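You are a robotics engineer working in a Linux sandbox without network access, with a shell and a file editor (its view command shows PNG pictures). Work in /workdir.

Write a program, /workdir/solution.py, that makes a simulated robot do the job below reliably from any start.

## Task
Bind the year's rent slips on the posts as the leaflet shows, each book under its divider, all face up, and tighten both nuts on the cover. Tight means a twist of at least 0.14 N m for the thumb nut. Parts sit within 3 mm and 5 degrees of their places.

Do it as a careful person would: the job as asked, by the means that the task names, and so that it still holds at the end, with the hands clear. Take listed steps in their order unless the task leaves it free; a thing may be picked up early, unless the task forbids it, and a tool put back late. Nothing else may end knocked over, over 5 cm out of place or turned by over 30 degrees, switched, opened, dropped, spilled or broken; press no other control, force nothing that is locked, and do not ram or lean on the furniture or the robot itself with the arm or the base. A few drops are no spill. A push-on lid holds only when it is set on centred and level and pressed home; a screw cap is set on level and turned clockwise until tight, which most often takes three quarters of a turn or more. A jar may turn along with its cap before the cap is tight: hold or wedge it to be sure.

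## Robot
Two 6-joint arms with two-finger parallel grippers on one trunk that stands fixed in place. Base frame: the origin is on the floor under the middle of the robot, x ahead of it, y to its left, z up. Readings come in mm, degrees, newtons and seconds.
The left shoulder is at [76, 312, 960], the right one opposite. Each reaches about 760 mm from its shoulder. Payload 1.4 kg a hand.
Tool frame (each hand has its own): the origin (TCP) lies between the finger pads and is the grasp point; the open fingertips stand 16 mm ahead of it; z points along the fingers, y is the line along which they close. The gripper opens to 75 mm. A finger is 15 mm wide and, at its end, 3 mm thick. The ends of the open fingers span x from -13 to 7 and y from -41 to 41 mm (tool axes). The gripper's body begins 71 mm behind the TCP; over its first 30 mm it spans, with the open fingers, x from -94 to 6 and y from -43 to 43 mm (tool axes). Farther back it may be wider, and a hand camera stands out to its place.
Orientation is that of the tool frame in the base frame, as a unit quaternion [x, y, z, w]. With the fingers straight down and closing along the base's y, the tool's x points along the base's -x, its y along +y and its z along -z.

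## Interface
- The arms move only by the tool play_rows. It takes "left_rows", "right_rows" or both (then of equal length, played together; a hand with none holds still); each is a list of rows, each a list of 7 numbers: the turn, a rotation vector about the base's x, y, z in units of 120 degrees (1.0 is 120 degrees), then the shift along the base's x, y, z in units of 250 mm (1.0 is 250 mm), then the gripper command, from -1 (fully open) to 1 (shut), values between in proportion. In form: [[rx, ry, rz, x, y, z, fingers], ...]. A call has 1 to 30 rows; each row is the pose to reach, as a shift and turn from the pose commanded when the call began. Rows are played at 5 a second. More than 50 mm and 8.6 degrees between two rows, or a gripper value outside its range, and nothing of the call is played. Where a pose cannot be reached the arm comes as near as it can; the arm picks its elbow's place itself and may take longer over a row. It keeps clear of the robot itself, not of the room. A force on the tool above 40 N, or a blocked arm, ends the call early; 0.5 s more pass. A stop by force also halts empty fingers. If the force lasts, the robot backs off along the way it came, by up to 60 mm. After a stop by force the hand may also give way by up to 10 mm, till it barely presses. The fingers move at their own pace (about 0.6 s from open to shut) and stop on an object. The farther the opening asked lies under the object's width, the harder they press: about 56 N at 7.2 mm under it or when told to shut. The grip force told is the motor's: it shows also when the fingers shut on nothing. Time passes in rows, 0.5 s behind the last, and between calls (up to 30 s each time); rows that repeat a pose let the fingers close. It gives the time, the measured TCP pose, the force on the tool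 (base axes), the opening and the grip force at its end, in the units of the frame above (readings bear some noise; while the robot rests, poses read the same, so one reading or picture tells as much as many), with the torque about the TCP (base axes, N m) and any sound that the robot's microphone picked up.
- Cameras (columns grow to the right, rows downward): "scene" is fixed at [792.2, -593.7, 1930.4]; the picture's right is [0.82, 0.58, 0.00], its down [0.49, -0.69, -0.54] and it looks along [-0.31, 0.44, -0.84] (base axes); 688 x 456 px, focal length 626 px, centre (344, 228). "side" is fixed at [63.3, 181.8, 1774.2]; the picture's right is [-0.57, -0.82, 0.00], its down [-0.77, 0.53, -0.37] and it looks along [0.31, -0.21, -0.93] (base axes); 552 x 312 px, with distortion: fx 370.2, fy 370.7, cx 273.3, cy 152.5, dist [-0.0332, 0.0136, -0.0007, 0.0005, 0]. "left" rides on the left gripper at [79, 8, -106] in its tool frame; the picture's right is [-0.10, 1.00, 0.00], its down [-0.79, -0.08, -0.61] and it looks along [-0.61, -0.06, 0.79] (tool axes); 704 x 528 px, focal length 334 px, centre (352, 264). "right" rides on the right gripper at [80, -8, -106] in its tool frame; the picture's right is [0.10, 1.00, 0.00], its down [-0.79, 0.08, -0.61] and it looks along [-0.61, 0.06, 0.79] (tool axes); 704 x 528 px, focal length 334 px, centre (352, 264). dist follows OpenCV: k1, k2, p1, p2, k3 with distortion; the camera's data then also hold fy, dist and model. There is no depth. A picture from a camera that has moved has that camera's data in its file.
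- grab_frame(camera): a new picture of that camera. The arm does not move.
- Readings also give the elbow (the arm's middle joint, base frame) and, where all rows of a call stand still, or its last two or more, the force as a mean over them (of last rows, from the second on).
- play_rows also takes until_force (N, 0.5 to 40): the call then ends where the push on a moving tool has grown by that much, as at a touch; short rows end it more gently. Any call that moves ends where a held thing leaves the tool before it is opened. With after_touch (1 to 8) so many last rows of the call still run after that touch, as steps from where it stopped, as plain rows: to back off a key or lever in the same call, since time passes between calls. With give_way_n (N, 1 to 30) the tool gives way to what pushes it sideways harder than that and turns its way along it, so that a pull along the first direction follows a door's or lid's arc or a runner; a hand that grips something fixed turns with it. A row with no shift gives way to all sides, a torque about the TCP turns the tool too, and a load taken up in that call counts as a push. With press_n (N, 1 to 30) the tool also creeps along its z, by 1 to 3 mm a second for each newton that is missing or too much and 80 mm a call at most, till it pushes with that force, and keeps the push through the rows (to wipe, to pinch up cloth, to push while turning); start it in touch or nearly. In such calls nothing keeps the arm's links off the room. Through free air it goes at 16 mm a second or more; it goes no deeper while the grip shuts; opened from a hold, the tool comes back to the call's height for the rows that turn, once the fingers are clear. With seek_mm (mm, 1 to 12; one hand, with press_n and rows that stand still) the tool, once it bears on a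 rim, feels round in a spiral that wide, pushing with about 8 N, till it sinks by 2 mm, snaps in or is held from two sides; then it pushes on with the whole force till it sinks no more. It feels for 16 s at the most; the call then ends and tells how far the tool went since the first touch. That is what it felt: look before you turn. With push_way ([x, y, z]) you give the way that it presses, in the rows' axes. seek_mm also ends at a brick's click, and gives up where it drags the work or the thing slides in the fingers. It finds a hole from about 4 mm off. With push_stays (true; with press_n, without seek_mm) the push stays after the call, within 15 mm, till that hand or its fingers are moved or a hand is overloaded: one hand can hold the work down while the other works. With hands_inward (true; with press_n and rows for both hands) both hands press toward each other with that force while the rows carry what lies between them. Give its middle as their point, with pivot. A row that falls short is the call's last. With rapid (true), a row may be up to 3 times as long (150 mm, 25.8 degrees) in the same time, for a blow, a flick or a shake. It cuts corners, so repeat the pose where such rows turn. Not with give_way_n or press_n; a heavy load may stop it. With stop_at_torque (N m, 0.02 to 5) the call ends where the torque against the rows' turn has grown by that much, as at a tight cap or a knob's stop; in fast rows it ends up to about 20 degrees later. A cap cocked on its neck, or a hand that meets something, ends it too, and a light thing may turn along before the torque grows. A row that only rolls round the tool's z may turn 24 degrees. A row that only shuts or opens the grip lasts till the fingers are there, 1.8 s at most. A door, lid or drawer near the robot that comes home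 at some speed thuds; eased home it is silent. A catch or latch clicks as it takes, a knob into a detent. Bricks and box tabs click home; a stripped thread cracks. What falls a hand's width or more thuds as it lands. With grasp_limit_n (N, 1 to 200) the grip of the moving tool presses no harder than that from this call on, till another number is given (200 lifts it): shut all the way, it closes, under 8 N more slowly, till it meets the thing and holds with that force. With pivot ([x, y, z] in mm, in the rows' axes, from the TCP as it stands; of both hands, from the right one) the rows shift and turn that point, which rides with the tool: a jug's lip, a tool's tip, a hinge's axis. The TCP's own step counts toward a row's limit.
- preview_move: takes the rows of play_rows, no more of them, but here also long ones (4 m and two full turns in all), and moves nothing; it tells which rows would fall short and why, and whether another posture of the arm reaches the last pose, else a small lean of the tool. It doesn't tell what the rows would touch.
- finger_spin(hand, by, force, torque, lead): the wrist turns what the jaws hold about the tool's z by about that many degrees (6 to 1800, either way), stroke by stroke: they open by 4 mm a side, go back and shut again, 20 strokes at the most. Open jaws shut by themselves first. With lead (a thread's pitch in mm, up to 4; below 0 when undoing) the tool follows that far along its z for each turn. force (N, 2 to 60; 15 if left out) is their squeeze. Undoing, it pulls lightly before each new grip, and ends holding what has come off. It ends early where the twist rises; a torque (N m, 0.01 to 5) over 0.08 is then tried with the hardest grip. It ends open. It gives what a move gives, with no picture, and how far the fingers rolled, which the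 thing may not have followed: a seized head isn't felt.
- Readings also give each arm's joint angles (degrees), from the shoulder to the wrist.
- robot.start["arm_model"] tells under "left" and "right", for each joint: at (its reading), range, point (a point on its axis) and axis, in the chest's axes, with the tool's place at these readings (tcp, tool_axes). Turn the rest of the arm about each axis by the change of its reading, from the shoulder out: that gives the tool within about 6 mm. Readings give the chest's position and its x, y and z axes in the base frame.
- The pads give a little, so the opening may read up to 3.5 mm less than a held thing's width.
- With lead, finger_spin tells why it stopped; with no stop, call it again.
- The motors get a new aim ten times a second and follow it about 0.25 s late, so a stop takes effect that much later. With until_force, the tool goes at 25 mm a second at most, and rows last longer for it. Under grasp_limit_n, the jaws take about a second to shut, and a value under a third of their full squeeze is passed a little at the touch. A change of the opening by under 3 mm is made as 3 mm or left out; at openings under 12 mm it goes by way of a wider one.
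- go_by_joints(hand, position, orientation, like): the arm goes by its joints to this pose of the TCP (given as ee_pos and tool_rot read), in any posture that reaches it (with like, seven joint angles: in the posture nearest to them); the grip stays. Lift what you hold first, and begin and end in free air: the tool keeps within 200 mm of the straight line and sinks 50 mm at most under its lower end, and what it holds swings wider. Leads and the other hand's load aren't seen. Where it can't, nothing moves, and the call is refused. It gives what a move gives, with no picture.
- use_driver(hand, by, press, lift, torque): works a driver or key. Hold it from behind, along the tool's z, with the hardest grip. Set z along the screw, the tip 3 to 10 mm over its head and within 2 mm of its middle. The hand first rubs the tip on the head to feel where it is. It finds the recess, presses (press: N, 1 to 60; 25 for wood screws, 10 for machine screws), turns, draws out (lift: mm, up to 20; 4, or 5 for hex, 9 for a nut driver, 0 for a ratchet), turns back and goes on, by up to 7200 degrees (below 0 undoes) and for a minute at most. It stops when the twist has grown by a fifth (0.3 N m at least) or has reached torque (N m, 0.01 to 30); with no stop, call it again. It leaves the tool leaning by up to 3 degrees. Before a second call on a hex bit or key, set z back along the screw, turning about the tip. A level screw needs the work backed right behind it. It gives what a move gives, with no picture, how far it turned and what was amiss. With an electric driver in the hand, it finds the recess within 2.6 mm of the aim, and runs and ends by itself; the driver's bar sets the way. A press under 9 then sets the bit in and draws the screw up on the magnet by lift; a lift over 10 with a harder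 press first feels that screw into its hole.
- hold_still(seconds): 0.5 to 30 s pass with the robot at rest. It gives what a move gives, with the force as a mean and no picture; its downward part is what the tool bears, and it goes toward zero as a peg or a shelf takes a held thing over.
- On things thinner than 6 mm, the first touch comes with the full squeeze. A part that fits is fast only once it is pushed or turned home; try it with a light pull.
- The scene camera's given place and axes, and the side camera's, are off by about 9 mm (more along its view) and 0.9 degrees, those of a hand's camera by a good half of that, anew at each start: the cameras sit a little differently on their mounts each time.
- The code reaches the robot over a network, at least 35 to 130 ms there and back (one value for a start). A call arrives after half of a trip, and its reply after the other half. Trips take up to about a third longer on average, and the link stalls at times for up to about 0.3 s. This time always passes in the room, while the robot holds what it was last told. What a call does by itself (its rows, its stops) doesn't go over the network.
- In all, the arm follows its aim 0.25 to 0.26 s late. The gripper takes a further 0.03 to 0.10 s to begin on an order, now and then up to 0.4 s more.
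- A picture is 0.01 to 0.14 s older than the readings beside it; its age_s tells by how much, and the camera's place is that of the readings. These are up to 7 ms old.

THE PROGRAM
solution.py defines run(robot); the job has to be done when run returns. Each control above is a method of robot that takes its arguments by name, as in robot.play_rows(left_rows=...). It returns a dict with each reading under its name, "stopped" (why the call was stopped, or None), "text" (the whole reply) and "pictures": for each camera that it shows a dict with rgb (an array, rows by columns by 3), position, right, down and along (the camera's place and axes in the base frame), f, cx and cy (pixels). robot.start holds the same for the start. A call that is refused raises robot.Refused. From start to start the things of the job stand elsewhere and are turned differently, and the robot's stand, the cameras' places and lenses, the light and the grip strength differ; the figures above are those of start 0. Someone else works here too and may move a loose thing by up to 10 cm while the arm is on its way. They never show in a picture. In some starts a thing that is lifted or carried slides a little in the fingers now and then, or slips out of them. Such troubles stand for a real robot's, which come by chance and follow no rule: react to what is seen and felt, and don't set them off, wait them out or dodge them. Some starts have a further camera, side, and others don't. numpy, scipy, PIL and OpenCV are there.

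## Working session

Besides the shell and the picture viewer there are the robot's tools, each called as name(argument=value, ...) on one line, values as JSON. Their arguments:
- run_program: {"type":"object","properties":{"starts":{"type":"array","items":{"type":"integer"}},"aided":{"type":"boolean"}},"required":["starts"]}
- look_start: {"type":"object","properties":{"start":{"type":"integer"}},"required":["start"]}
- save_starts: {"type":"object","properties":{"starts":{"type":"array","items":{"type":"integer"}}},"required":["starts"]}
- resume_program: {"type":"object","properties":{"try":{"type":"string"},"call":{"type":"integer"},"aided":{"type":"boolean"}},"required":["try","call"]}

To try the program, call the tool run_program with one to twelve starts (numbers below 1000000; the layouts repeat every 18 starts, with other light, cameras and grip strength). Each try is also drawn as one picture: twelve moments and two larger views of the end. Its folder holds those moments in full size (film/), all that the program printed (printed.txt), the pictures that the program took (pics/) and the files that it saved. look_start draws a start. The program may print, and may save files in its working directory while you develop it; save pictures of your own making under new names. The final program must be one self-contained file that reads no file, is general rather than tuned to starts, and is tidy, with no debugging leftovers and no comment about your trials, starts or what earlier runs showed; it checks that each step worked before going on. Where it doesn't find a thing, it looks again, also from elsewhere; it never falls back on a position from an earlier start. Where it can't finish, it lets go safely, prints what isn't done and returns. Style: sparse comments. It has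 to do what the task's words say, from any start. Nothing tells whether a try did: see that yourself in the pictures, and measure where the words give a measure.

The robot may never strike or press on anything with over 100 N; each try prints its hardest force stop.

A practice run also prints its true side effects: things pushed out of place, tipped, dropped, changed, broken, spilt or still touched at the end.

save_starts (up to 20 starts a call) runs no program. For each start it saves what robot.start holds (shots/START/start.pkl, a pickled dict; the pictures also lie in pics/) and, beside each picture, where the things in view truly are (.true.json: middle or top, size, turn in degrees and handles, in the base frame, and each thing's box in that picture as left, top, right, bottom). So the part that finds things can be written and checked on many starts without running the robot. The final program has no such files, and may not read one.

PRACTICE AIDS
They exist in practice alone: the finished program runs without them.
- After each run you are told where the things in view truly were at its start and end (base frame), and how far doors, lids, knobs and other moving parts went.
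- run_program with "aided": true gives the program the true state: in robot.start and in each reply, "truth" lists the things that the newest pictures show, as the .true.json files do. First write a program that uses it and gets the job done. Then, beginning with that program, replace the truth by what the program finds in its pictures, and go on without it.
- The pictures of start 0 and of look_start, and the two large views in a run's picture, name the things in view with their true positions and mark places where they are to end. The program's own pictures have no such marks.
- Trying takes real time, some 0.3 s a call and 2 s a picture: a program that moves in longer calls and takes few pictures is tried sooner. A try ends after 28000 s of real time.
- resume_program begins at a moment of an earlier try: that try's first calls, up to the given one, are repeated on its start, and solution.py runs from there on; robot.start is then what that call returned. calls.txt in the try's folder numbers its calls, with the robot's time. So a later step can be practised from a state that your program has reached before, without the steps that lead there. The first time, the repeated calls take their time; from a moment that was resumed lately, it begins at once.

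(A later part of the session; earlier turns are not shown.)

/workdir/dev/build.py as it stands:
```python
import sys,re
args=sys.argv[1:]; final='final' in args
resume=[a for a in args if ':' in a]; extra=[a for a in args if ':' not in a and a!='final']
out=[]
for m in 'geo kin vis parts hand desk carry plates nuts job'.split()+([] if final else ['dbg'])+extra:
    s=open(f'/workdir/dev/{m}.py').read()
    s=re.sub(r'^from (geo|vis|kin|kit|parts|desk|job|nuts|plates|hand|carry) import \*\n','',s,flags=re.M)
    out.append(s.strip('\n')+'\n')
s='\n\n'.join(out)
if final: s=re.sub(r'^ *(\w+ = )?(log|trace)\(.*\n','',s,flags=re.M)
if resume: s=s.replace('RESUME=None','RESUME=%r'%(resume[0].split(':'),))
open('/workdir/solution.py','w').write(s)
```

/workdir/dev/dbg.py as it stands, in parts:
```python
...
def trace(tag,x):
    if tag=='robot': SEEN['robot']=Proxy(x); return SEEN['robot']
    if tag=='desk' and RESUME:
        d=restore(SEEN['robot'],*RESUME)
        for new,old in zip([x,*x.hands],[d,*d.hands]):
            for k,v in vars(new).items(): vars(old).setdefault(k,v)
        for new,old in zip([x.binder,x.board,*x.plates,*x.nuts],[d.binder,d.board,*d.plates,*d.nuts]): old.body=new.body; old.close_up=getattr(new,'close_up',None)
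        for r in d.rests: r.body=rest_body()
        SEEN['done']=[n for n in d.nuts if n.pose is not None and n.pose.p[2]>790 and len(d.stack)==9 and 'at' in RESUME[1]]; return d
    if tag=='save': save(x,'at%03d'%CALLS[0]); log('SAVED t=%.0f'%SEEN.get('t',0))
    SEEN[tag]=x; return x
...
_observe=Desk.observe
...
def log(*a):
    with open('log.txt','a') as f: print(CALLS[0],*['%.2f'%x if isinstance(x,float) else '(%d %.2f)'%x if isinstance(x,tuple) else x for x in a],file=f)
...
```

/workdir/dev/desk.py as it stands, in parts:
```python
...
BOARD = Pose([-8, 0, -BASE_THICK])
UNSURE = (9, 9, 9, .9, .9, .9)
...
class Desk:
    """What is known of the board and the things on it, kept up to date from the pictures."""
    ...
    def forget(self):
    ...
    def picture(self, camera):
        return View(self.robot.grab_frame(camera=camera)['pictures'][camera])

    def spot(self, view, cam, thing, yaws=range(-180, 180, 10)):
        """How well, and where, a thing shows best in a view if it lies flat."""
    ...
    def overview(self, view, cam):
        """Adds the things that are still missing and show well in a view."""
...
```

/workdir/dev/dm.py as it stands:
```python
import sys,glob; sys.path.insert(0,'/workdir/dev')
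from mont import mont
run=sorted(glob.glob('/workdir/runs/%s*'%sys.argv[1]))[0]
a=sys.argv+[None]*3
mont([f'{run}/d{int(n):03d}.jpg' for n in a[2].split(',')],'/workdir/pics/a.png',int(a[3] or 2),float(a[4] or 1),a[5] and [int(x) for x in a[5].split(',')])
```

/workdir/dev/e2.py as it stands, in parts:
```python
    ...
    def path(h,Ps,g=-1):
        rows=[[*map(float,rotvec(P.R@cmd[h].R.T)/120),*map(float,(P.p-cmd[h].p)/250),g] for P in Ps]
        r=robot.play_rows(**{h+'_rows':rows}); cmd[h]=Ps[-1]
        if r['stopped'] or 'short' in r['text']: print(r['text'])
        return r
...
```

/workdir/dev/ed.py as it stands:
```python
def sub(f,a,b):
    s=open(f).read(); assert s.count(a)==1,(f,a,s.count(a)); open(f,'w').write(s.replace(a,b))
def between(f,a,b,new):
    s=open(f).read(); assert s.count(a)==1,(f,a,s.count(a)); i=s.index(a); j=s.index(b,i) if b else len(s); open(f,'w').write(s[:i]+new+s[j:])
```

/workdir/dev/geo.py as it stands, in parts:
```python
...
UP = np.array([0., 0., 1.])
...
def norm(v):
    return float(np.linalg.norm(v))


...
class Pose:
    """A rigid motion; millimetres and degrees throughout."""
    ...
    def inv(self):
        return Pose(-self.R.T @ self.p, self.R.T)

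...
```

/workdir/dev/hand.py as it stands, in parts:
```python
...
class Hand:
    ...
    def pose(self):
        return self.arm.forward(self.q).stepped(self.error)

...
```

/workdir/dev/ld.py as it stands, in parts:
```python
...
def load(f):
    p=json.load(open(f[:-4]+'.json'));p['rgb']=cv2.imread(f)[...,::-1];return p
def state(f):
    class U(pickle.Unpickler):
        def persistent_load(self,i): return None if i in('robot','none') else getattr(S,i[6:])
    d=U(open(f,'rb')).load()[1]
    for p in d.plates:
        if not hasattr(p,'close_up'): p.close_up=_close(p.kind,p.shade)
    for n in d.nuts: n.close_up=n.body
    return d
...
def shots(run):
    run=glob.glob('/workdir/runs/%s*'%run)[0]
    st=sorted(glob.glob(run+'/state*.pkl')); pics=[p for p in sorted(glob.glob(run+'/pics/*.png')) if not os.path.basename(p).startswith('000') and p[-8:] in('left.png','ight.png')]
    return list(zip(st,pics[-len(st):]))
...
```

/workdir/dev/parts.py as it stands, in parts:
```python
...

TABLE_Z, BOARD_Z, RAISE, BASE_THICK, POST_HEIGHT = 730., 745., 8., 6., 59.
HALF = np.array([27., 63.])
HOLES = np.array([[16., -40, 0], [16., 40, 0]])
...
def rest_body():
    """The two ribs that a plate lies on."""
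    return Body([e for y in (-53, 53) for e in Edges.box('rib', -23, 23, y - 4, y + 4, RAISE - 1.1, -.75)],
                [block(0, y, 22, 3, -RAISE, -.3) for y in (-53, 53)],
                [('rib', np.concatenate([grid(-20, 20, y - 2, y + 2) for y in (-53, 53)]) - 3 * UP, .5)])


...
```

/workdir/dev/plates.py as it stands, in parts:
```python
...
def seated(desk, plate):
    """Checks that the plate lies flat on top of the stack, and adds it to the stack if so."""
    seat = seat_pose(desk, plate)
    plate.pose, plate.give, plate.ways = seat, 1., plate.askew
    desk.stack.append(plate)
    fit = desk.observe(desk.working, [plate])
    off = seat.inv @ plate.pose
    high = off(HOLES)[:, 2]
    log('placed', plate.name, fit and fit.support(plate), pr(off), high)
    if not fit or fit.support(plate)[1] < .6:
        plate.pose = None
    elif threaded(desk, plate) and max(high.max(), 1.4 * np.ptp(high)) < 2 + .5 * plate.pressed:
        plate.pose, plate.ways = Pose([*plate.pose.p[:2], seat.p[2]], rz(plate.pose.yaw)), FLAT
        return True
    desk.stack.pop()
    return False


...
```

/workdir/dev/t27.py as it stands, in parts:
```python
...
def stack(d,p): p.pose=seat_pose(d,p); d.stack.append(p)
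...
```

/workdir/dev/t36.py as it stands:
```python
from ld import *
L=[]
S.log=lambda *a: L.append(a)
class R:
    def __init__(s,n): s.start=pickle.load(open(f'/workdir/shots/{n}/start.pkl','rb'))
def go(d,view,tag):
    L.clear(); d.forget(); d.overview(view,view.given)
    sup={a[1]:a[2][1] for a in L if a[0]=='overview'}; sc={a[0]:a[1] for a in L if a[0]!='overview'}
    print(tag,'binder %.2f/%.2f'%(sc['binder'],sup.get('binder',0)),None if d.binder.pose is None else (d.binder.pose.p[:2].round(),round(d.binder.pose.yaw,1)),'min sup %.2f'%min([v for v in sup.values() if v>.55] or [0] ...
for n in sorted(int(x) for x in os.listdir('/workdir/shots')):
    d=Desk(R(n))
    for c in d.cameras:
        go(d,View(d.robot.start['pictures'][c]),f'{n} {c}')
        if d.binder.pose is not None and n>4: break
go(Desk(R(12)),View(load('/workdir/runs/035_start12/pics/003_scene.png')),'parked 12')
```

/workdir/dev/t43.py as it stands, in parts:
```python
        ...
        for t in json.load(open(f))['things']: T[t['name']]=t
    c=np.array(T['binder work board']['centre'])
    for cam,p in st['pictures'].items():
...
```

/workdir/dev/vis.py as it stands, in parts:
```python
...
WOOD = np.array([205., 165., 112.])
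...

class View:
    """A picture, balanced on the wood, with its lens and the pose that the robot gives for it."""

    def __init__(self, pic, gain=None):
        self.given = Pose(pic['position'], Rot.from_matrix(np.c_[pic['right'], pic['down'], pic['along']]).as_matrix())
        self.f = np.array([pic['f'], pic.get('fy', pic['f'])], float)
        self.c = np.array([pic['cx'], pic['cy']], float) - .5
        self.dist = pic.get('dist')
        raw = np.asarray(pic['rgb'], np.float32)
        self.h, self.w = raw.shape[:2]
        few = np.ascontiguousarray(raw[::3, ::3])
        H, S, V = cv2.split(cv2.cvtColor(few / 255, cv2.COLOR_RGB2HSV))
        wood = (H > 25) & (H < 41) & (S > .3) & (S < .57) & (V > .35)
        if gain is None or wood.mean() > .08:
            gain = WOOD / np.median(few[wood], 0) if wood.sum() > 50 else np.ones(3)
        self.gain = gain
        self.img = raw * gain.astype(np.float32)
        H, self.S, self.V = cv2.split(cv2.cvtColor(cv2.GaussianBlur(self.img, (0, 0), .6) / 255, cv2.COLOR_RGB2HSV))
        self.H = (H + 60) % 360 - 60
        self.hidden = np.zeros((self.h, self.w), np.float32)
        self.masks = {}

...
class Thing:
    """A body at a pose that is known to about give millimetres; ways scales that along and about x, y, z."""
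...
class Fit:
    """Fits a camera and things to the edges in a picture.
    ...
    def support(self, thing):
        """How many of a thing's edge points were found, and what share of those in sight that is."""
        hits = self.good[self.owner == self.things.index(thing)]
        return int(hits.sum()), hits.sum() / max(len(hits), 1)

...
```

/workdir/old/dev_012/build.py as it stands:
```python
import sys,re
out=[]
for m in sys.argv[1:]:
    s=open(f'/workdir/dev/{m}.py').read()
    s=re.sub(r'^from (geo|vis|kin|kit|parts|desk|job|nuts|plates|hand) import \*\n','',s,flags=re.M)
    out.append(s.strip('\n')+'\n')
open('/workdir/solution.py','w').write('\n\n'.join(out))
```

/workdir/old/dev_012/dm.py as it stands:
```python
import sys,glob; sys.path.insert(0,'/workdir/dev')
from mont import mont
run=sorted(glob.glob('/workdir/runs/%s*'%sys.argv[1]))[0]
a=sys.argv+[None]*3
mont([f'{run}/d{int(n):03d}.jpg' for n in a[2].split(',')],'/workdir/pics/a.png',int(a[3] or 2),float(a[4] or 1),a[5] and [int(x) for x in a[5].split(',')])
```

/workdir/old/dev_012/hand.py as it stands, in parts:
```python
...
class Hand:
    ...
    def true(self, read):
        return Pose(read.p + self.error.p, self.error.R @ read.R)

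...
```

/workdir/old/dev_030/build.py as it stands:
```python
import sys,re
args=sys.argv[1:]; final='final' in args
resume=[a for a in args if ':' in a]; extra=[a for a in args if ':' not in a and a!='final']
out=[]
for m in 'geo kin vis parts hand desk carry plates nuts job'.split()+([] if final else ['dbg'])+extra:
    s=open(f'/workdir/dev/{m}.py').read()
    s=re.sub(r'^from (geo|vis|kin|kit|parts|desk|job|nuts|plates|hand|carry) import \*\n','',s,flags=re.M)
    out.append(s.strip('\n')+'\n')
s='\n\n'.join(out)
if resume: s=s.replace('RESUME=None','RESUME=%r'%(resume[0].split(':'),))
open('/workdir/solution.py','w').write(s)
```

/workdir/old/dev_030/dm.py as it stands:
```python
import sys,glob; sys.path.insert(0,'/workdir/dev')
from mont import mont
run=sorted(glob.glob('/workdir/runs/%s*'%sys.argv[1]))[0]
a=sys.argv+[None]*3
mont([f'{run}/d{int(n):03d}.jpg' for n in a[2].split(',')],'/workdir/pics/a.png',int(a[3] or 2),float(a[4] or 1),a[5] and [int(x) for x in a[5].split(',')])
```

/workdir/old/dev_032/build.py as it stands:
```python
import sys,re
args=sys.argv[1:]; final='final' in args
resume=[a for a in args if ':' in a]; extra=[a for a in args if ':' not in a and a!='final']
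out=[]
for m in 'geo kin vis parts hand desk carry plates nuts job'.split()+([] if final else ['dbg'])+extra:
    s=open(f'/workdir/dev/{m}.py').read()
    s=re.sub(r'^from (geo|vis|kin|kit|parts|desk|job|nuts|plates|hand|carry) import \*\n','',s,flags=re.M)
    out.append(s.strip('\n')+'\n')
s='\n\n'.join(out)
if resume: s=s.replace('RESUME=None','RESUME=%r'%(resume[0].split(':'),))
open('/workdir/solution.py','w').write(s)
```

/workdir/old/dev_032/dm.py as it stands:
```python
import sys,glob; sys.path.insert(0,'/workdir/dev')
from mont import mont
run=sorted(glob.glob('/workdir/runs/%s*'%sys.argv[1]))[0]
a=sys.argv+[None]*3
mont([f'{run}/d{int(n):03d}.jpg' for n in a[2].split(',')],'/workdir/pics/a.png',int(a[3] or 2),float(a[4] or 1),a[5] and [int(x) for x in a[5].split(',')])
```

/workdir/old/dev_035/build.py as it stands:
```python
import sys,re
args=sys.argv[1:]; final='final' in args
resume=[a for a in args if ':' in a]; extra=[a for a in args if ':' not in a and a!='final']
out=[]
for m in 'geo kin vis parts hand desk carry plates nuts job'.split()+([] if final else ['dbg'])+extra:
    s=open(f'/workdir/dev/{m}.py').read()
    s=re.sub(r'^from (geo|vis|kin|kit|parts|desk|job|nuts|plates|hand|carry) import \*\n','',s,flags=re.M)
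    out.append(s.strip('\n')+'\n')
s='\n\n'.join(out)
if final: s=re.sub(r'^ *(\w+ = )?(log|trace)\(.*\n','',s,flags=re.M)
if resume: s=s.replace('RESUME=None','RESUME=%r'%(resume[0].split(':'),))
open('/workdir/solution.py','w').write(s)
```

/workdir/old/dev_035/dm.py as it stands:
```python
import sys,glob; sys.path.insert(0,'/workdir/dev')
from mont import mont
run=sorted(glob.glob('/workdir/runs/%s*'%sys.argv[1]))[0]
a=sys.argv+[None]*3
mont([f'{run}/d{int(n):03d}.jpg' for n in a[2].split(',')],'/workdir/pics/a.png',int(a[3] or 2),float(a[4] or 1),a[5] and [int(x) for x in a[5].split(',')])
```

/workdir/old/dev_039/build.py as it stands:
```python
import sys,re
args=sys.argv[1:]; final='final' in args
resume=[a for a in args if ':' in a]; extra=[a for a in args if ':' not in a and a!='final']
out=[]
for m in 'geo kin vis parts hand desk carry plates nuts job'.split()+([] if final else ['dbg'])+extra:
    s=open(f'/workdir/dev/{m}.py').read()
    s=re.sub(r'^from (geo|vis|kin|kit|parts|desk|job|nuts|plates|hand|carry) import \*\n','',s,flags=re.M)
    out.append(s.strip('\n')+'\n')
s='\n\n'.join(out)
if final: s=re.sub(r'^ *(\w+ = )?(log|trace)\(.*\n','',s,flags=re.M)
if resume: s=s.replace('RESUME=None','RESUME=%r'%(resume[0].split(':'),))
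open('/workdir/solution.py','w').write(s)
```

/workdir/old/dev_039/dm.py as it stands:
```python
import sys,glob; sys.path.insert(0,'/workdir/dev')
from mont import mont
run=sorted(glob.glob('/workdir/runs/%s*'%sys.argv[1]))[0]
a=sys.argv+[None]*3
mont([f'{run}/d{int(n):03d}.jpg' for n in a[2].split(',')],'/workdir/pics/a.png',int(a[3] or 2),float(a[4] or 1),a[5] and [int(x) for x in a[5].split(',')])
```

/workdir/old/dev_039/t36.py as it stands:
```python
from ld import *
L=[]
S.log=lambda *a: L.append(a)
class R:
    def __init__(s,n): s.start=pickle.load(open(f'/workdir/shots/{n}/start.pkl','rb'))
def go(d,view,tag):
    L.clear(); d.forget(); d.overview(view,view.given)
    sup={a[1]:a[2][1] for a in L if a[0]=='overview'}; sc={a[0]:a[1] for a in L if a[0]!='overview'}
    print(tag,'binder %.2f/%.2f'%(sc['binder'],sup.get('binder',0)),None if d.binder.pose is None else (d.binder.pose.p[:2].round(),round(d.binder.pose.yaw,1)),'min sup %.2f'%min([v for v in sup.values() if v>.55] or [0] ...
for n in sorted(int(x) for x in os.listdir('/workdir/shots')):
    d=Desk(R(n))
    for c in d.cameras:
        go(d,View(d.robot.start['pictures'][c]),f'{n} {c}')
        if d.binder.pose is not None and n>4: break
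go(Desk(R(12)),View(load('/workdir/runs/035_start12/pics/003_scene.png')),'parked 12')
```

```bash
cd /workdir/dev && sed -i "s/c=np.array(T\['binder work board'\]\['centre'\])/c=np.array(T['yellow slip book']['centre'])-[108,235,0] if 'yellow slip book' in T else np.array(T['green divider']['centre'])-[108,-240,0]/" t43.py && python3 t43.py
```

```text
312
H [ 29.7   30.37  31.72  33.93  36.55  38.96  53.55]
    4 right [ 198.  148.   99.] 30 0.50 0.78  0.05 0.00
    81 left [ 211.  158.  106.] 30 0.50 0.83  0.03 0.00
    78 left [ 163.  126.   89.] 30 0.45 0.64  0.00 0.00
    25 left [ 187.  140.   93.] 30 0.50 0.73  0.01 0.00
    30 side [ 175.  152.  109.] 39 0.38 0.69  0.00 0.00
    52 left [ 184.  160.  115.] 39 0.38 0.72  0.00 0.00
    10 side [ 174.  153.  113.] 39 0.35 0.68  0.00 0.00
    58 left [ 207.  181.  128.] 40 0.38 0.81  0.00 0.00
    23 right [ 254.  229.  151.] 45 0.41 1.00  0.75 0.27
    24 right [ 255.  245.  162.] 54 0.36 1.00  0.77 0.47
S [ 0.35  0.37  0.4   0.44  0.48  0.5   0.54]
    10 side [ 174.  153.  113.] 39 0.35 0.68  0.00 0.00
    11 right [ 203.  174.  130.] 36 0.36 0.80  0.00 0.00
    24 right [ 255.  245.  162.] 54 0.36 1.00  0.77 0.47
    76 side [ 172.  147.  109.] 36 0.37 0.67  0.00 0.00
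    13 left [ 190.  146.   94.] 33 0.51 0.75  0.03 0.00
    13 right [ 193.  148.   95.] 32 0.51 0.76  0.04 0.00
    57 right [ 202.  154.   98.] 32 0.51 0.79  0.01 0.00
    25 right [ 197.  147.   95.] 31 0.52 0.77  0.05 0.00
    60 left [ 212.  158.  102.] 31 0.52 0.83  0.08 0.01
    51 side [ 195.  145.   90.] 31 0.54 0.76  0.03 0.00
V [ 0.53  0.58  0.64  0.73  0.84  0.92  1.  ]
    59 side [ 134.  107.   74.] 33 0.45 0.53  0.00 0.00
    14 right [ 141.  118.   83.] 36 0.41 0.55  0.00 0.00
    78 side [ 141.  116.   86.] 33 0.39 0.55  0.00 0.00
    66 right [ 143.  117.   79.] 36 0.45 0.56  0.00 0.00
Gclip [ 0.    0.    0.    0.    0.    0.01  0.47]
    57 scene [ 233.  183.  118.] 34 0.49 0.91  0.24 0.01
    25 side [ 246.  194.  134.] 32 0.46 0.96  0.47 0.01
    66 left [ 186.  154.  102.] 37 0.45 0.73  0.02 0.02
    57 left [ 212.  169.  113.] 34 0.47 0.83  0.03 0.02
    23 right [ 254.  229.  151.] 45 0.41 1.00  0.75 0.27
    24 right [ 255.  245.  162.] 54 0.36 1.00  0.77 0.47
```

```bash
cd /workdir && cat > dev/t44.py <<'E'
from ld import *
S.log=lambda *a:None
for run in sys.argv[2:]:
  res=[]
  for s,p in shots(run)[3::int(sys.argv[1])]:
    d=state(s); h=d.working
    class R:
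        def grab_frame(self,camera): return {'pictures':{camera:load(p)}}
    h.robot=R(); SEEN['inhand']=None
    r=S._observe(d,h); f=SEEN['fit']; g=SEEN['inhand']
    res.append((int(s[-7:-4]),f.share,f.count,g.share if g else 1))
  a=np.array(res); print(run,len(a),'share pct',np.percentile(a[:,1],[0,5,25,50]),'count',np.percentile(a[:,2],[0,5,50]),'held',np.percentile(a[:,3],[0,5]),'worst',a[a[:,1].argsort()[:6],0].astype(int))
E
python3 dev/build.py; (cd dev; python3 t44.py 2 042_start24 042_start34 042_start20 042_start25)
python3 - <<'E'
import sys; sys.path.insert(0,'dev')
from ed import *
sub('dev/vis.py','''class View:
''','''def wood_in(rgb):
    """The pixels that show wood, and their share of the picture."""
    few = np.ascontiguousarray(rgb[::3, ::3])
    H, S, V = cv2.split(cv2.cvtColor(few / 255, cv2.COLOR_RGB2HSV))
    wood = (H > 25) & (H < 41) & (S > .3) & (S < .57) & (V > .35)
    return few[wood], wood.mean()


def unclipped(rgb):
    """Gives overexposed wood its red and green back, going by its blue."""
    wood = wood_in(rgb * (rgb[..., :1] < CLIPPED))[0]
    r, g, b = np.median(wood[wood[:, 1] >= np.median(wood[:, 1])], 0) if len(wood) > 200 else WOOD
    R, G, B = cv2.split(rgb)
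    G = np.maximum(G, .97 * g / b * B * (G > CLIPPED) * (B < 225))
    R = np.maximum(R, .99 * r / g * G * (R > CLIPPED) * (B < 225))
    return np.dstack([R, G, B]).astype(np.float32)


class View:
''')
sub('dev/vis.py','''FLAT = ''','''CLIPPED = 247
FLAT = ''')
between('dev/vis.py','''        few = np.ascontiguousarray(raw[::3, ::3])''','''        self.H = (H + 60)''','''        colours = unclipped(cv2.GaussianBlur(raw, (0, 0), .6))
        wood, share = wood_in(colours)
        if gain is None or share > .08:
            gain = np.float32(WOOD / np.median(wood, 0) if len(wood) > 50 else np.ones(3))
        self.gain, self.img = gain, raw * gain
        H, self.S, self.V = cv2.split(cv2.cvtColor(colours * gain / 255, cv2.COLOR_RGB2HSV))
''')
sub('dev/ld.py',"    for n in d.nuts: n.close_up","    for h in d.hands: h.gain=None if h.gain is None else np.float32(h.gain)\n    for n in d.nuts: n.close_up")
sub('dev/dbg.py',"        for r in d.rests: r.body","        for h in d.hands: h.gain=None if h.gain is None else np.float32(h.gain)\n        for r in d.rests: r.body")
E
python3 dev/build.py; (cd dev; python3 t44.py 2 042_start24 042_start34 042_start20 042_start25)
```

```text
042_start24 83 share pct [ 0.42  0.42  0.59  0.72] count [  30.   117.2  348. ] held [ 0.82  0.9 ] worst [ 310  222  306  282  290  302]
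042_start34 89 share pct [ 0.66  0.75  0.83  0.88] count [ 159.  203.  463.] held [ 0.61  0.88] worst [ 316  102  198   76  269   89]
042_start20 76 share pct [ 0.61  0.71  0.85  0.92] count [ 115.    172.75  466.5 ] held [ 0.71  0.89] worst [ 174  277  304  267  334  287]
042_start25 81 share pct [ 0.73  0.79  0.86  0.92] count [  66.  195.  474.] held [ 0.84  0.87] worst [  33   46   50  253   58  365]
042_start24 83 share pct [ 0.55  0.82  0.88  0.9 ] count [  61.   207.5  428. ] held [ 0.82  0.9 ] worst [ 411  370  251  407  334   92]
042_start34 89 share pct [ 0.78  0.83  0.87  0.92] count [ 157.  225.  480.] held [ 0.57  0.87] worst [ 102  321   89   76  545   16]
042_start20 76 share pct [ 0.72  0.79  0.88  0.92] count [ 115.    177.25  484.5 ] held [ 0.71  0.89] worst [ 334   93  304  314  346  287]
042_start25 81 share pct [ 0.73  0.79  0.86  0.92] count [  66.  195.  474.] held [ 0.84  0.87] worst [  33   46   50  253   58  365]
```

```bash
cd /workdir && awk '$1>=68 && $1<=116' runs/042_start34/log.txt | cut -c1-150 | grep -v ' rub '; grep placed runs/042_start3[24]/log.txt | cut -c1-150; python3 dev/dm.py 042_start34 74,87,163,176 2 2 180,40,530,340
```

```text
71   see n=449 sh=0.95 err=[-0.2 -1.   0.  -0.1  0.1 -0. ] held 0.61 [ 0.2 -0.   6.1][ 124.3  124.4    5. ]
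71 z -39 [ -1.   -0.3 -39.5  -0.8  -0.3 -39.7] [-0.1 -0.2 -0.1]
74   see n=890 sh=0.94 err=[-0.6 -0.5 -0.7 -0.1  0.   0.1] 
74 placed yellow divider (102 0.94) [-1.   0.1  1.6][ 0.7 -0.  -0. ] [ 1.2  2.1]
74 press 6.52 right [441.9 -78.8 780.9][-121.6  122.5   10.6]
76   see n=612 sh=0.74 err=[ 0.6 -0.4  0.5 -0.7  0.1 -0.1] 
87   see n=720 sh=0.83 err=[-1.   1.9 -0.1 -0.7  0.   0.2] 
87 placed yellow divider (106 0.92) [ 0.  -1.2  4.5][-2.   0.5  0.3] [ 5.7  3. ]
87 press 6.58 right [442.9 -80.  783.6][-121.6  122.5   10.6]
89   see n=542 sh=0.76 err=[ 1.1 -0.1  0.8 -0.3  0.2 -0. ] 
100   see n=732 sh=0.84 err=[-1.   2.1 -0.4 -0.6  0.1  0.2] 
100 placed yellow divider (100 0.86) [ 0.3 -1.   4.2][-2.   0.7  0.3] [ 5.4  2.5]
100 press 6.57 right [443.2 -79.9 783.2][-121.6  122.5   10.6]
102   see n=526 sh=0.74 err=[ 0.8 -0.5  0.4 -0.3  0.2 -0. ] 
113   see n=726 sh=0.83 err=[-0.2  0.5 -0.4 -0.6  0.1  0. ] 
113 placed yellow divider (111 0.97) [-0.1 -0.5  1.9][-0.3  0.1  0.4] [ 2.1  1.7]
113 SAVED t=167
113 green book 13.71 right [-0.  -3.   4.3][-122.   122.    10.7] None
115   see n=582 sh=0.91 err=[-0.2 -0.3 -1.2 -0.4 -0.1  0.1] 
115 over green book (210 1.00) [ 0.1 -0.6  0. ]
runs/042_start32/log.txt:39 placed yellow book (198 0.99) [-0.7 -0.6  1.8][-0.5  0.4 -0.2] [ 2.1  1.4]
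runs/042_start32/log.txt:52 placed yellow book (186 1.00) [-0.3 -0.1  1.8][ 0.5 -0.4 -0.3] [ 1.6  2.3]
runs/042_start32/log.txt:77 placed yellow divider (111 0.98) [-0.4  0.8  0.8][ 0.4  0.2  0.1] [ 0.5  1. ]
runs/042_start32/log.txt:117 placed green book (196 0.98) [-0.9 -0.6  1.2][-0.6  0.8  0. ] [ 1.4  0.6]
runs/042_start32/log.txt:166 placed green divider (109 0.99) [-0.6 -0.5  0.9][-0.6 -0.4  0.1] [ 1.4  0.6]
runs/042_start32/log.txt:189 placed blue book (205 1.00) [ 0.1 -0.6  0.4][ 0.2 -0.2 -0.1] [ 0.4  0.6]
runs/042_start32/log.txt:212 placed blue divider (114 0.97) [-0.5 -0.9  1.5][-1.2 -0.9 -0. ] [ 2.6  1. ]
runs/042_start32/log.txt:225 placed blue divider (115 1.00) [ 0.1 -1.   0.7][-0.5 -0.4  0. ] [ 1.2  0.4]
runs/042_start32/log.txt:265 placed red book (209 1.00) [ 0.3 -0.8  0.4][-0.3  0.3 -0. ] [ 0.5  0.2]
runs/042_start32/log.txt:287 placed red divider (110 0.92) [-0.6 -0.5  0. ][ 0.6  0.1 -0.1] [-0.4  0.4]
runs/042_start32/log.txt:308 placed cover (179 0.99) [-0.2  0.3 -0.4][-0.1  0.6  0. ] [-0.5 -0.7]
runs/042_start34/log.txt:45 placed yellow book (202 0.98) [ 0.2  0.2  0.7][ 0.  -0.2  0.1] [ 0.7  0.8]
runs/042_start34/log.txt:74 placed yellow divider (102 0.94) [-1.   0.1  1.6][ 0.7 -0.  -0. ] [ 1.2  2.1]
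runs/042_start34/log.txt:87 placed yellow divider (106 0.92) [ 0.  -1.2  4.5][-2.   0.5  0.3] [ 5.7  3. ]
runs/042_start34/log.txt:100 placed yellow divider (100 0.86) [ 0.3 -1.   4.2][-2.   0.7  0.3] [ 5.4  2.5]
runs/042_start34/log.txt:113 placed yellow divider (111 0.97) [-0.1 -0.5  1.9][-0.3  0.1  0.4] [ 2.1  1.7]
runs/042_start34/log.txt:141 placed green book (202 0.98) [ 0.   0.1  1.3][-0.4 -0.5  0.2] [ 1.7  1.1]
runs/042_start34/log.txt:163 placed green divider (106 0.97) [-0.8  1.   1.7][-0.4  0.   0.3] [ 2.   1.5]
runs/042_start34/log.txt:176 placed green divider (101 0.88) [-0.2 -0.6  2.9][-1.8  0.6  0.4] [ 3.9  1.5]
runs/042_start34/log.txt:189 placed green divider (114 0.99) [ 0.4 -0.6  0.7][-0.5 -0.1  0. ] [ 1.1  0.4]
runs/042_start34/log.txt:226 placed blue book (203 0.97) [-0.2 -0.1  1.2][ 0.4  0.4 -0.4] [ 0.7  1.4]
runs/042_start34/log.txt:249 placed blue divider (116 1.00) [ 0.1  0.1  0.3][-0.1 -0.7 -0. ] [ 0.5  0.4]
runs/042_start34/log.txt:272 placed red book (210 1.00) [ 0.2  0.5  0.5][ 0.2  0.1  0.1] [ 0.3  0.6]
runs/042_start34/log.txt:296 placed red divider (107 0.96) [-0.1 -0.3  0.2][-0.3 -0.8 -0.4] [ 0.6  0.2]
runs/042_start34/log.txt:319 placed cover (178 0.99) [-0.2  1.  -0.4][-0.2  0.6 -0.5] [-0.4 -0.7]
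```

View /workdir/pics/a.png

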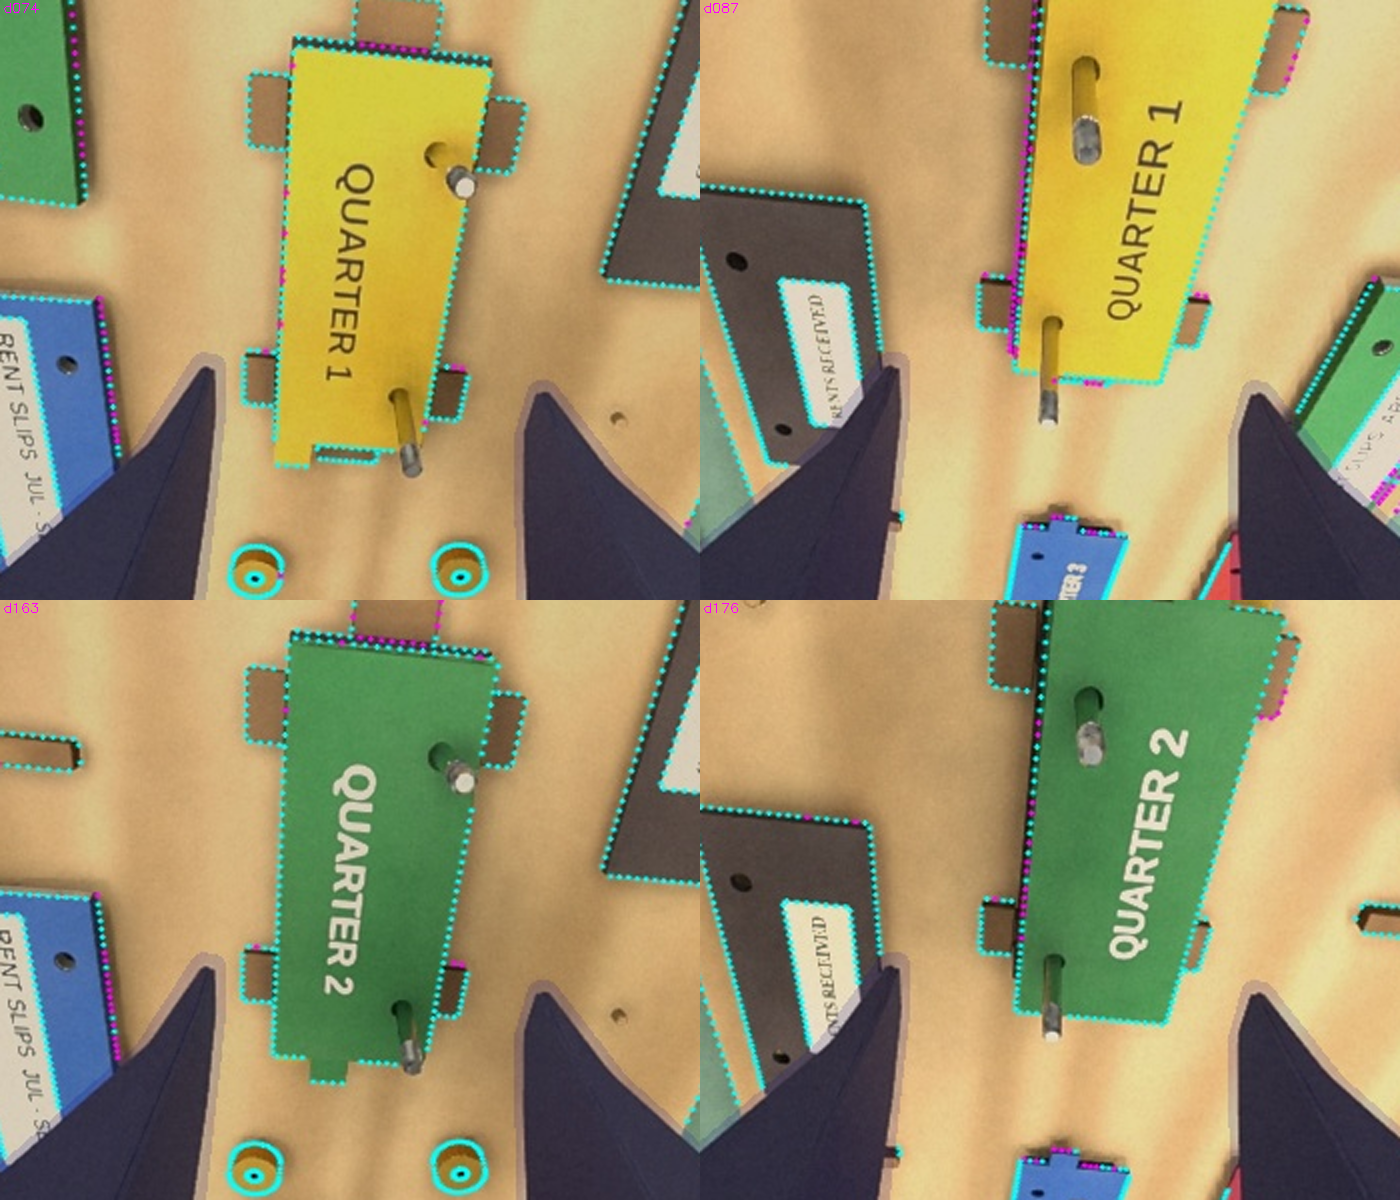

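```bash
cd /workdir && python3 - <<'E'
import sys; sys.path.insert(0,'dev')
from ed import *
sub('dev/parts.py','''TABLE_Z, BOARD_Z, RAISE, BASE_THICK, POST_HEIGHT = 730., 745., 8., 6., 59.
''','''TABLE_Z, BOARD_Z, RAISE, BASE_THICK = 730., 745., 8., 6.
POST_HEIGHT, POST_SHOULDER = 59., 47.
''')
sub('dev/plates.py','''    high = off(HOLES)[:, 2]
''','''    high = off(HOLES)[:, 2]
    caught = POST_SHOULDER - sum(p.thick for p in desk.stack[:-1])
    allowed = np.clip(caught / 2, 1.7, 4.5) + .4 * plate.pressed
''')
sub('dev/plates.py','1.4 * np.ptp(high)) < 2 + .5 * plate.pressed:','1.2 * np.ptp(high)) < allowed:')
E
python3 dev/build.py 042_start24:at342
```

```text
(no output)
```

resume_program(try="042_start24", call=342)

```text
start 24: the program ran to its end; ended at 972 s after 230 calls; force stops 0; side effects: none; picture: runs/045_start24/film.png
truly, at the start (base frame, mm): yellow slip book middle [537.0, 175.0, 757.0], turned -88.0 degrees; yellow divider middle [321.0, -300.0, 754.0], turned -91.0 degrees; green slip book middle [321.0, 19.0, 757.0], turned -92.0 degrees; green divider middle [537.0, -300.0, 754.0], turned -88.0 degrees; blue slip book middle [321.0, -139.0, 757.0], turned -89.0 degrees; blue divider middle [429.0, 170.0, 754.0], turned -92.0 degrees; red slip book middle [429.0, -295.0, 757.0], turned -91.0 degrees; red divider middle [321.0, 170.0, 754.0], turned -89.0 degrees; binder cover middle [541.0, 10.0, 755.0], turned -90.0 degrees; thumb nut middle [377.0, -112.0, 751.0], turned -21.0 degrees; thumb nut middle [560.0, -121.0, 751.0], turned -173.0 degrees; post binder middle [437.0, -60.0, 777.0], turned -90.0 degrees; binder work board middle [429.0, -60.0, 741.0], turned -90.0 degrees
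truly, at the end (base frame, mm): yellow slip book middle [438.0, -60.0, 755.0], turned -90.0 degrees; yellow divider middle [437.0, -65.0, 760.0], turned -90.0 degrees; green slip book middle [437.0, -61.0, 766.0], turned -90.0 degrees; green divider middle [437.0, -66.0, 771.0], turned -90.0 degrees; blue slip book middle [437.0, -60.0, 777.0], turned -90.0 degrees; blue divider middle [437.0, -65.0, 782.0], turned -90.0 degrees; red slip book middle [437.0, -60.0, 788.0], turned -91.0 degrees; red divider middle [438.0, -66.0, 793.0], turned -90.0 degrees; binder cover middle [437.0, -60.0, 797.0], turned -90.0 degrees; thumb nut middle [453.0, -100.0, 806.0], turned -23.0 degrees; thumb nut middle [453.0, -20.0, 806.0], turned -173.0 degrees
```

```bash
cd /workdir && python3 dev/sum.py 043 | cut -c1-300; python3 dev/build.py; cd dev; python3 t36.py | awk '$1>=36 || /missing \[\(/' | cut -c1-200
```

```text
1 scene binder 0.92/0.90 (array([ 525.,   22.]), -1.0) min sup 0.63 missing [('yellow divider', 0.54, 0.0)]
1 side binder 0.81/0.70 (array([ 522.,   36.]), -1.4) min sup 0.64 missing [('green divider', 0.64, 0.0)]
2 side binder 0.88/0.70 (array([ 444.,   45.]), 0.4) min sup 0.70 missing [('green divider', 0.59, 0.0), ('nut', 0.44, 0.0)]
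12 scene binder 0.92/0.80 (array([ 427., -140.]), 0.9) min sup 0.59 missing [('blue divider', 0.52, 0.0)]
13 scene binder 0.82/0.63 (array([ 424.,   42.]), -0.9) min sup 0.63 missing [('green divider', 0.46, 0.0), ('red book', 0.68, 0.0)]
15 scene binder 0.87/0.86 (array([ 443., -168.]), -1.0) min sup 0.64 missing [('red divider', 0.54, 0.0)]
18 scene binder 0.80/0.69 (array([ 421.,   35.]), 0.9) min sup 0.69 missing [('yellow book', 0.64, 0.0), ('blue divider', 0.49, 0.0)]
21 scene binder 0.89/0.84 (array([ 483., -105.]), 0.6) min sup 0.84 missing [('blue divider', 0.46, 0.0), ('red divider', 0.47, 0.0)]
28 scene binder 0.89/0.94 (array([488.,  -7.]), -0.4) min sup 0.55 missing [('red divider', 0.5, 0.0)]
32 scene binder 0.84/0.88 (array([ 493.,   67.]), 0.3) min sup 0.65 missing [('yellow divider', 0.54, 0.0)]
34 scene binder 0.88/0.87 (array([427., -76.]), -0.4) min sup 0.71 missing [('yellow book', 0.58, 0.0), ('blue divider', 0.5, 0.0)]
35 scene binder 0.85/0.65 (array([ 450.,   73.]), 0.6) min sup 0.65 missing [('yellow book', 0.58, 0.0), ('blue divider', 0.45, 0.0), ('red divider', 0.6, 0.0)]
41 scene binder 0.88/0.84 (array([468., -58.]), -1.4) min sup 0.71 missing [('red divider', 0.63, 0.0)]
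44 scene binder 0.83/0.95 (array([484., -55.]), 0.6) min sup 0.69 missing []
49 scene binder 0.84/0.94 (array([ 437.,   38.]), 0.7) min sup 0.94 missing []
50 scene binder 0.86/0.90 (array([ 497.,   59.]), -0.4) min sup 0.55 missing [('yellow divider', 0.56, 0.0)]
51 scene binder 0.90/0.88 (array([ 427., -141.]), 0.2) min sup 0.68 missing []
52 scene binder 0.89/0.98 (array([429., -43.]), 0.9) min sup 0.60 missing []
53 scene binder 0.84/0.98 (array([ 448.,   46.]), 0.5) min sup 0.96 missing []
54 scene binder 0.81/0.95 (array([ 429.,   36.]), 0.1) min sup 0.62 missing []
55 scene binder 0.87/0.92 (array([ 531.,   34.]), -1.0) min sup 0.70 missing []
56 scene binder 0.83/0.98 (array([ 438.,   36.]), -0.5) min sup 0.74 missing []
57 scene binder 0.83/0.95 (array([474., -99.]), -0.3) min sup 0.92 missing []
58 scene binder 0.81/0.92 (array([492., -29.]), -0.9) min sup 0.90 missing []
59 scene binder 0.85/0.95 (array([430., -63.]), 0.4) min sup 0.64 missing []
60 scene binder 0.89/0.93 (array([445., -86.]), -1.0) min sup 0.57 missing [('yellow divider', 0.57, 0.0), ('blue book', 0.69, 0.0)]
61 scene binder 0.88/0.92 (array([ 423., -131.]), -0.9) min sup 0.91 missing [('red divider', 0.66, 0.0), ('nut', 0.34, 0.0)]
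62 scene binder 0.89/0.95 (array([490., -65.]), 0.9) min sup 0.76 missing [('red divider', 0.55, 0.0)]
63 scene binder 0.83/0.99 (array([ 448., -158.]), -0.4) min sup 0.57 missing []
64 scene binder 0.85/0.94 (array([458., -20.]), 0.8) min sup 0.58 missing []
65 scene binder 0.91/0.92 (array([ 433., -115.]), -1.5) min sup 0.66 missing [('blue divider', 0.69, 0.0), ('red divider', 0.66, 0.0)]
66 scene binder 0.86/0.95 (array([ 445., -166.]), -1.0) min sup 0.72 missing []
67 scene binder 0.86/0.97 (array([ 448.,   57.]), -0.8) min sup 0.84 missing []
68 scene binder 0.85/0.87 (array([ 487.,   59.]), 0.7) min sup 0.67 missing [('yellow divider', 0.57, 0.0)]
69 scene binder 0.88/0.85 (array([ 430., -164.]), -1.0) min sup 0.84 missing []
70 scene binder 0.78/0.93 (array([448., -57.]), 0.2) min sup 0.71 missing []
71 scene binder 0.83/0.90 (array([ 455.,   42.]), -1.2) min sup 0.90 missing []
72 scene binder 0.85/0.96 (array([ 432.,   29.]), -0.3) min sup 0.93 missing []
73 scene binder 0.90/0.93 (array([ 543.,   42.]), 0.9) min sup 0.75 missing []
74 scene binder 0.89/0.87 (array([ 439.,   45.]), -0.5) min sup 0.87 missing [('yellow divider', 0.46, 0.0), ('green divider', 0.61, 0.0), ('red book', 0.68, 0.0)]
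75 scene binder 0.80/0.93 (array([ 490., -105.]), -0.4) min sup 0.92 missing []
76 scene binder 0.83/0.90 (array([491.,  -9.]), 0.6) min sup 0.65 missing []
77 scene binder 0.77/0.90 (array([434., -54.]), -1.1) min sup 0.65 missing []
78 scene binder 0.84/0.98 (array([428., -81.]), 0.5) min sup 0.67 missing []
79 scene binder 0.85/0.98 (array([ 437., -107.]), 1.3) min sup 0.58 missing []
80 scene binder 0.86/0.94 (array([468., -54.]), -1.5) min sup 0.76 missing [('red divider', 0.65, 0.0)]
81 scene binder 0.80/0.92 (array([ 458., -177.]), -1.3) min sup 0.86 missing []
82 scene binder 0.79/0.92 (array([ 500.,    7.]), 0.8) min sup 0.55 missing []
83 scene binder 0.86/0.95 (array([ 455., -111.]), 1.4) min sup 0.57 missing []
84 scene binder 0.77/0.97 (array([ 430., -171.]), 0.8) min sup 0.64 missing []
85 scene binder 0.89/0.89 (array([ 438.,   54.]), 0.0) min sup 0.58 missing [('green divider', 0.49, 0.0), ('red book', 0.7, 0.0)]
86 scene binder 0.85/0.96 (array([ 470.,   41.]), 0.6) min sup 0.57 missing []
87 scene binder 0.82/0.95 (array([ 443., -181.]), -0.1) min sup 0.79 missing []
88 scene binder 0.82/0.96 (array([454., -58.]), 1.2) min sup 0.90 missing []
parked 12 binder 0.77/0.17 None min sup 0.00 missing 
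```

```bash
cd /workdir/dev && cat > t45.py <<'E'
from ld import *
L=[]
S.log=lambda *a: L.append(a)
class R:
    def __init__(s,n): s.start=pickle.load(open(f'/workdir/shots/{n}/start.pkl','rb'))
REL=dict(zip('yellow book,yellow divider,green book,green divider,blue book,blue divider,red book,red divider,cover'.split(','),[(100,235),(-116,-235),(-116,79),(100,-235),(-116,-79),(-8,235),(-8,-235),(-116,235),(104,70)]))
E=[]
for n in sorted(int(x) for x in os.listdir('/workdir/shots')):
    d=Desk(R(n)); v=View(d.robot.start['pictures']['scene']); L.clear(); d.overview(v,v.given)
    sup={a[1]:a[2][1] for a in L if a[0]=='overview'}; sc={a[0]:a[1] for a in L if a[0]!='overview'}
    T=sum([json.load(open(f))['things'] for f in glob.glob(f'/workdir/shots/{n}/pics/*.true.json')],[])
    cov=[t for t in T if t['name']=='binder cover'][0]['centre']; nuts=[np.array(t['centre'][:2])-cov[:2]+[104,70] for t in T if t['name']=='thumb nut']
    for p in d.plates+d.nuts:
        if p.pose is None: continue
        r=d.binder.pose.inv(p.pose.p)[:2]
        e=r-REL[p.name] if p in d.plates else min((r-x for x in nuts),key=norm); E.append(norm(e))
        if norm(e)>5.5: print(n,p.name,e,'score %.2f sup %.2f'%(sc[p.name],sup.get(p.name,0)))
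print(np.percentile(E,[50,90,99,100]))
E
python3 t45.py
```

```text
2 yellow divider [-3.35 -5.25] score 1.09 sup 0.97
3 yellow divider [-3.49 -5.83] score 1.09 sup 0.98
4 yellow divider [-0.35 21.73] score 0.81 sup 0.56
5 red divider [-4.41  4.12] score 0.97 sup 0.97
5 nut [ 18.18 -13.55] score 0.67 sup 0.00
7 yellow divider [-3.36 -5.2 ] score 1.08 sup 0.99
8 nut [  6.48  10.22] score 0.64 sup 0.00
13 nut [ 0.33  8.11] score 0.71 sup 0.00
17 nut [ 5.08  4.84] score 0.58 sup 0.00
23 nut [ 13.89   1.93] score 0.79 sup 0.00
24 nut [-1.96  6.37] score 0.84 sup 0.00
25 red divider [-5.48  2.13] score 0.92 sup 0.96
26 nut [ 3.97 -7.76] score 0.71 sup 0.00
32 red book [  0.48  25.14] score 0.76 sup 0.51
32 nut [-1.47  6.9 ] score 0.92 sup 0.00
32 nut [-7.12  4.51] score 0.92 sup 0.00
35 nut [ -0.75 -14.03] score 0.85 sup 0.00
41 nut [ -2.85 -25.26] score 0.75 sup 0.00
44 nut [ 6.55 -6.92] score 0.70 sup 0.00
50 nut [-156.43  -72.36] score 0.88 sup 0.00
51 nut [-3.85  5.16] score 0.92 sup 0.00
53 nut [ 8.04 -2.81] score 0.57 sup 0.00
54 red divider [-4.47  3.5 ] score 0.96 sup 0.98
59 nut [ 13.83 -11.04] score 0.78 sup 0.00
68 nut [-2.    5.22] score 0.91 sup 0.00
71 red divider [-2.03  6.67] score 0.97 sup 0.93
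71 nut [ 10.9  -12.27] score 0.62 sup 0.00
77 nut [ 9.79 -9.41] score 0.45 sup 0.00
79 yellow divider [-4.23 -4.51] score 1.08 sup 0.99
85 nut [-4.8   3.81] score 0.90 sup 0.00
[   1.57    3.91   13.91  172.36]
```

```bash
cd /workdir && python3 - <<'E'
import sys; sys.path.insert(0,'dev')
from ed import *
between('dev/desk.py','''        found = []
        for thing in self.missing:''','''    def weigh_load''','''        found = {}
        for thing in (t for t in self.missing if t not in self.nuts):
            score, pose = self.spot(view, cam, thing, range(-8, 9, 4))
            log(thing.name, score, pose.p)
            if score > .7:
                thing.pose, found[thing] = pose, score
            if self.binder.pose is None:
                return
            self.board.pose = self.binder.pose @ BOARD
        marks, reach = self.marks, int(10 * view.f[0] / (cam.p[2] - BOARD_Z))
        fit = Fit(view, cam, marks, [t.ways * t.give for t in marks], UNSURE, reaches=(max(reach, 5), 4, 3, 2))
        for thing, score in found.items():
            log('overview', thing.name, fit.support(thing))
            enough = .5 if thing is self.binder else np.interp(score, (.8, 1), (.7, .2))
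            thing.pose = fit.poses[thing] if fit.support(thing)[1] > enough else None
            if self.binder.pose is None:
                return self.forget()
            if thing is self.binder:
                thing.give, self.board.pose = 0., thing.pose @ BOARD
            elif thing.pose is not None:
                bed = Pose(thing.pose.p - thing.thick * UP, self.binder.pose.R)
                self.rests.append(Thing('rest', rest_body(), bed, 4.))
        # a corner of a yellow plate could pass for a nut
        if all(plate.pose is not None for plate in self.plates if plate.shade == 'yellow'):
            for nut in (t for t in self.missing if t in self.nuts):
                score, pose = self.spot(view, fit.cam, nut)
                log(nut.name, score, pose.p)
                nut.pose = pose if score > .45 else None

''')
E
python3 dev/build.py; cd dev; python3 t45.py; python3 t36.py | grep -o "('[a-z ]*', [0-9.]*, 0.[1-9][0-9]*)"
```

```text
2 yellow divider [-3.34 -5.28] score 1.09 sup 0.97
3 yellow divider [-3.52 -5.91] score 1.09 sup 0.97
5 red divider [-4.39  3.78] score 0.97 sup 0.97
5 nut [ 13.03 -11.2 ] score 0.66 sup 0.00
7 yellow divider [-3.4 -5.4] score 1.08 sup 0.98
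8 nut [ 3.9  8.1] score 0.64 sup 0.00
17 nut [ 5.34  4.95] score 0.61 sup 0.00
23 nut [ 11.6    1.94] score 0.80 sup 0.00
25 red divider [-5.47  2.18] score 0.92 sup 0.96
26 nut [  4.3  -10.73] score 0.71 sup 0.00
41 nut [  0.03 -23.08] score 0.72 sup 0.00
44 nut [ 4.25 -4.16] score 0.72 sup 0.00
53 nut [ 5.75 -3.01] score 0.58 sup 0.00
54 red divider [-4.48  3.57] score 0.96 sup 0.98
59 nut [ 14.17 -11.44] score 0.83 sup 0.00
62 nut [-1.52  7.02] score 0.88 sup 0.00
71 red divider [-2.06  6.74] score 0.97 sup 0.93
71 nut [  5.1  -12.03] score 0.63 sup 0.00
77 nut [ 7.02 -6.83] score 0.45 sup 0.00
77 nut [ 5.8 -1.7] score 0.45 sup 0.00
79 yellow divider [-4.23 -4.49] score 1.08 sup 0.99
80 nut [-1.56  9.66] score 0.89 sup 0.00
87 nut [ 5.6  -2.87] score 0.56 sup 0.00
[  1.51   3.63   9.05  23.08]
('blue book', 0.89, 0.45)
('yellow book', 0.85, 0.42)
('green book', 0.91, 0.37)
('blue book', 0.9, 0.36)
('yellow book', 0.88, 0.39)
('red divider', 0.71, 0.65)
('yellow divider', 0.81, 0.56)
('red divider', 0.82, 0.6)
('blue book', 0.77, 0.46)
('green book', 0.97, 0.25)
('yellow book', 0.81, 0.47)
('red book', 0.76, 0.51)
('red book', 0.8, 0.68)
('green book', 0.95, 0.32)
('green book', 0.91, 0.33)
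```

```bash
cd /workdir && python3 dev/build.py && cp -r dev old/dev_046
```

```text
(no output)
```

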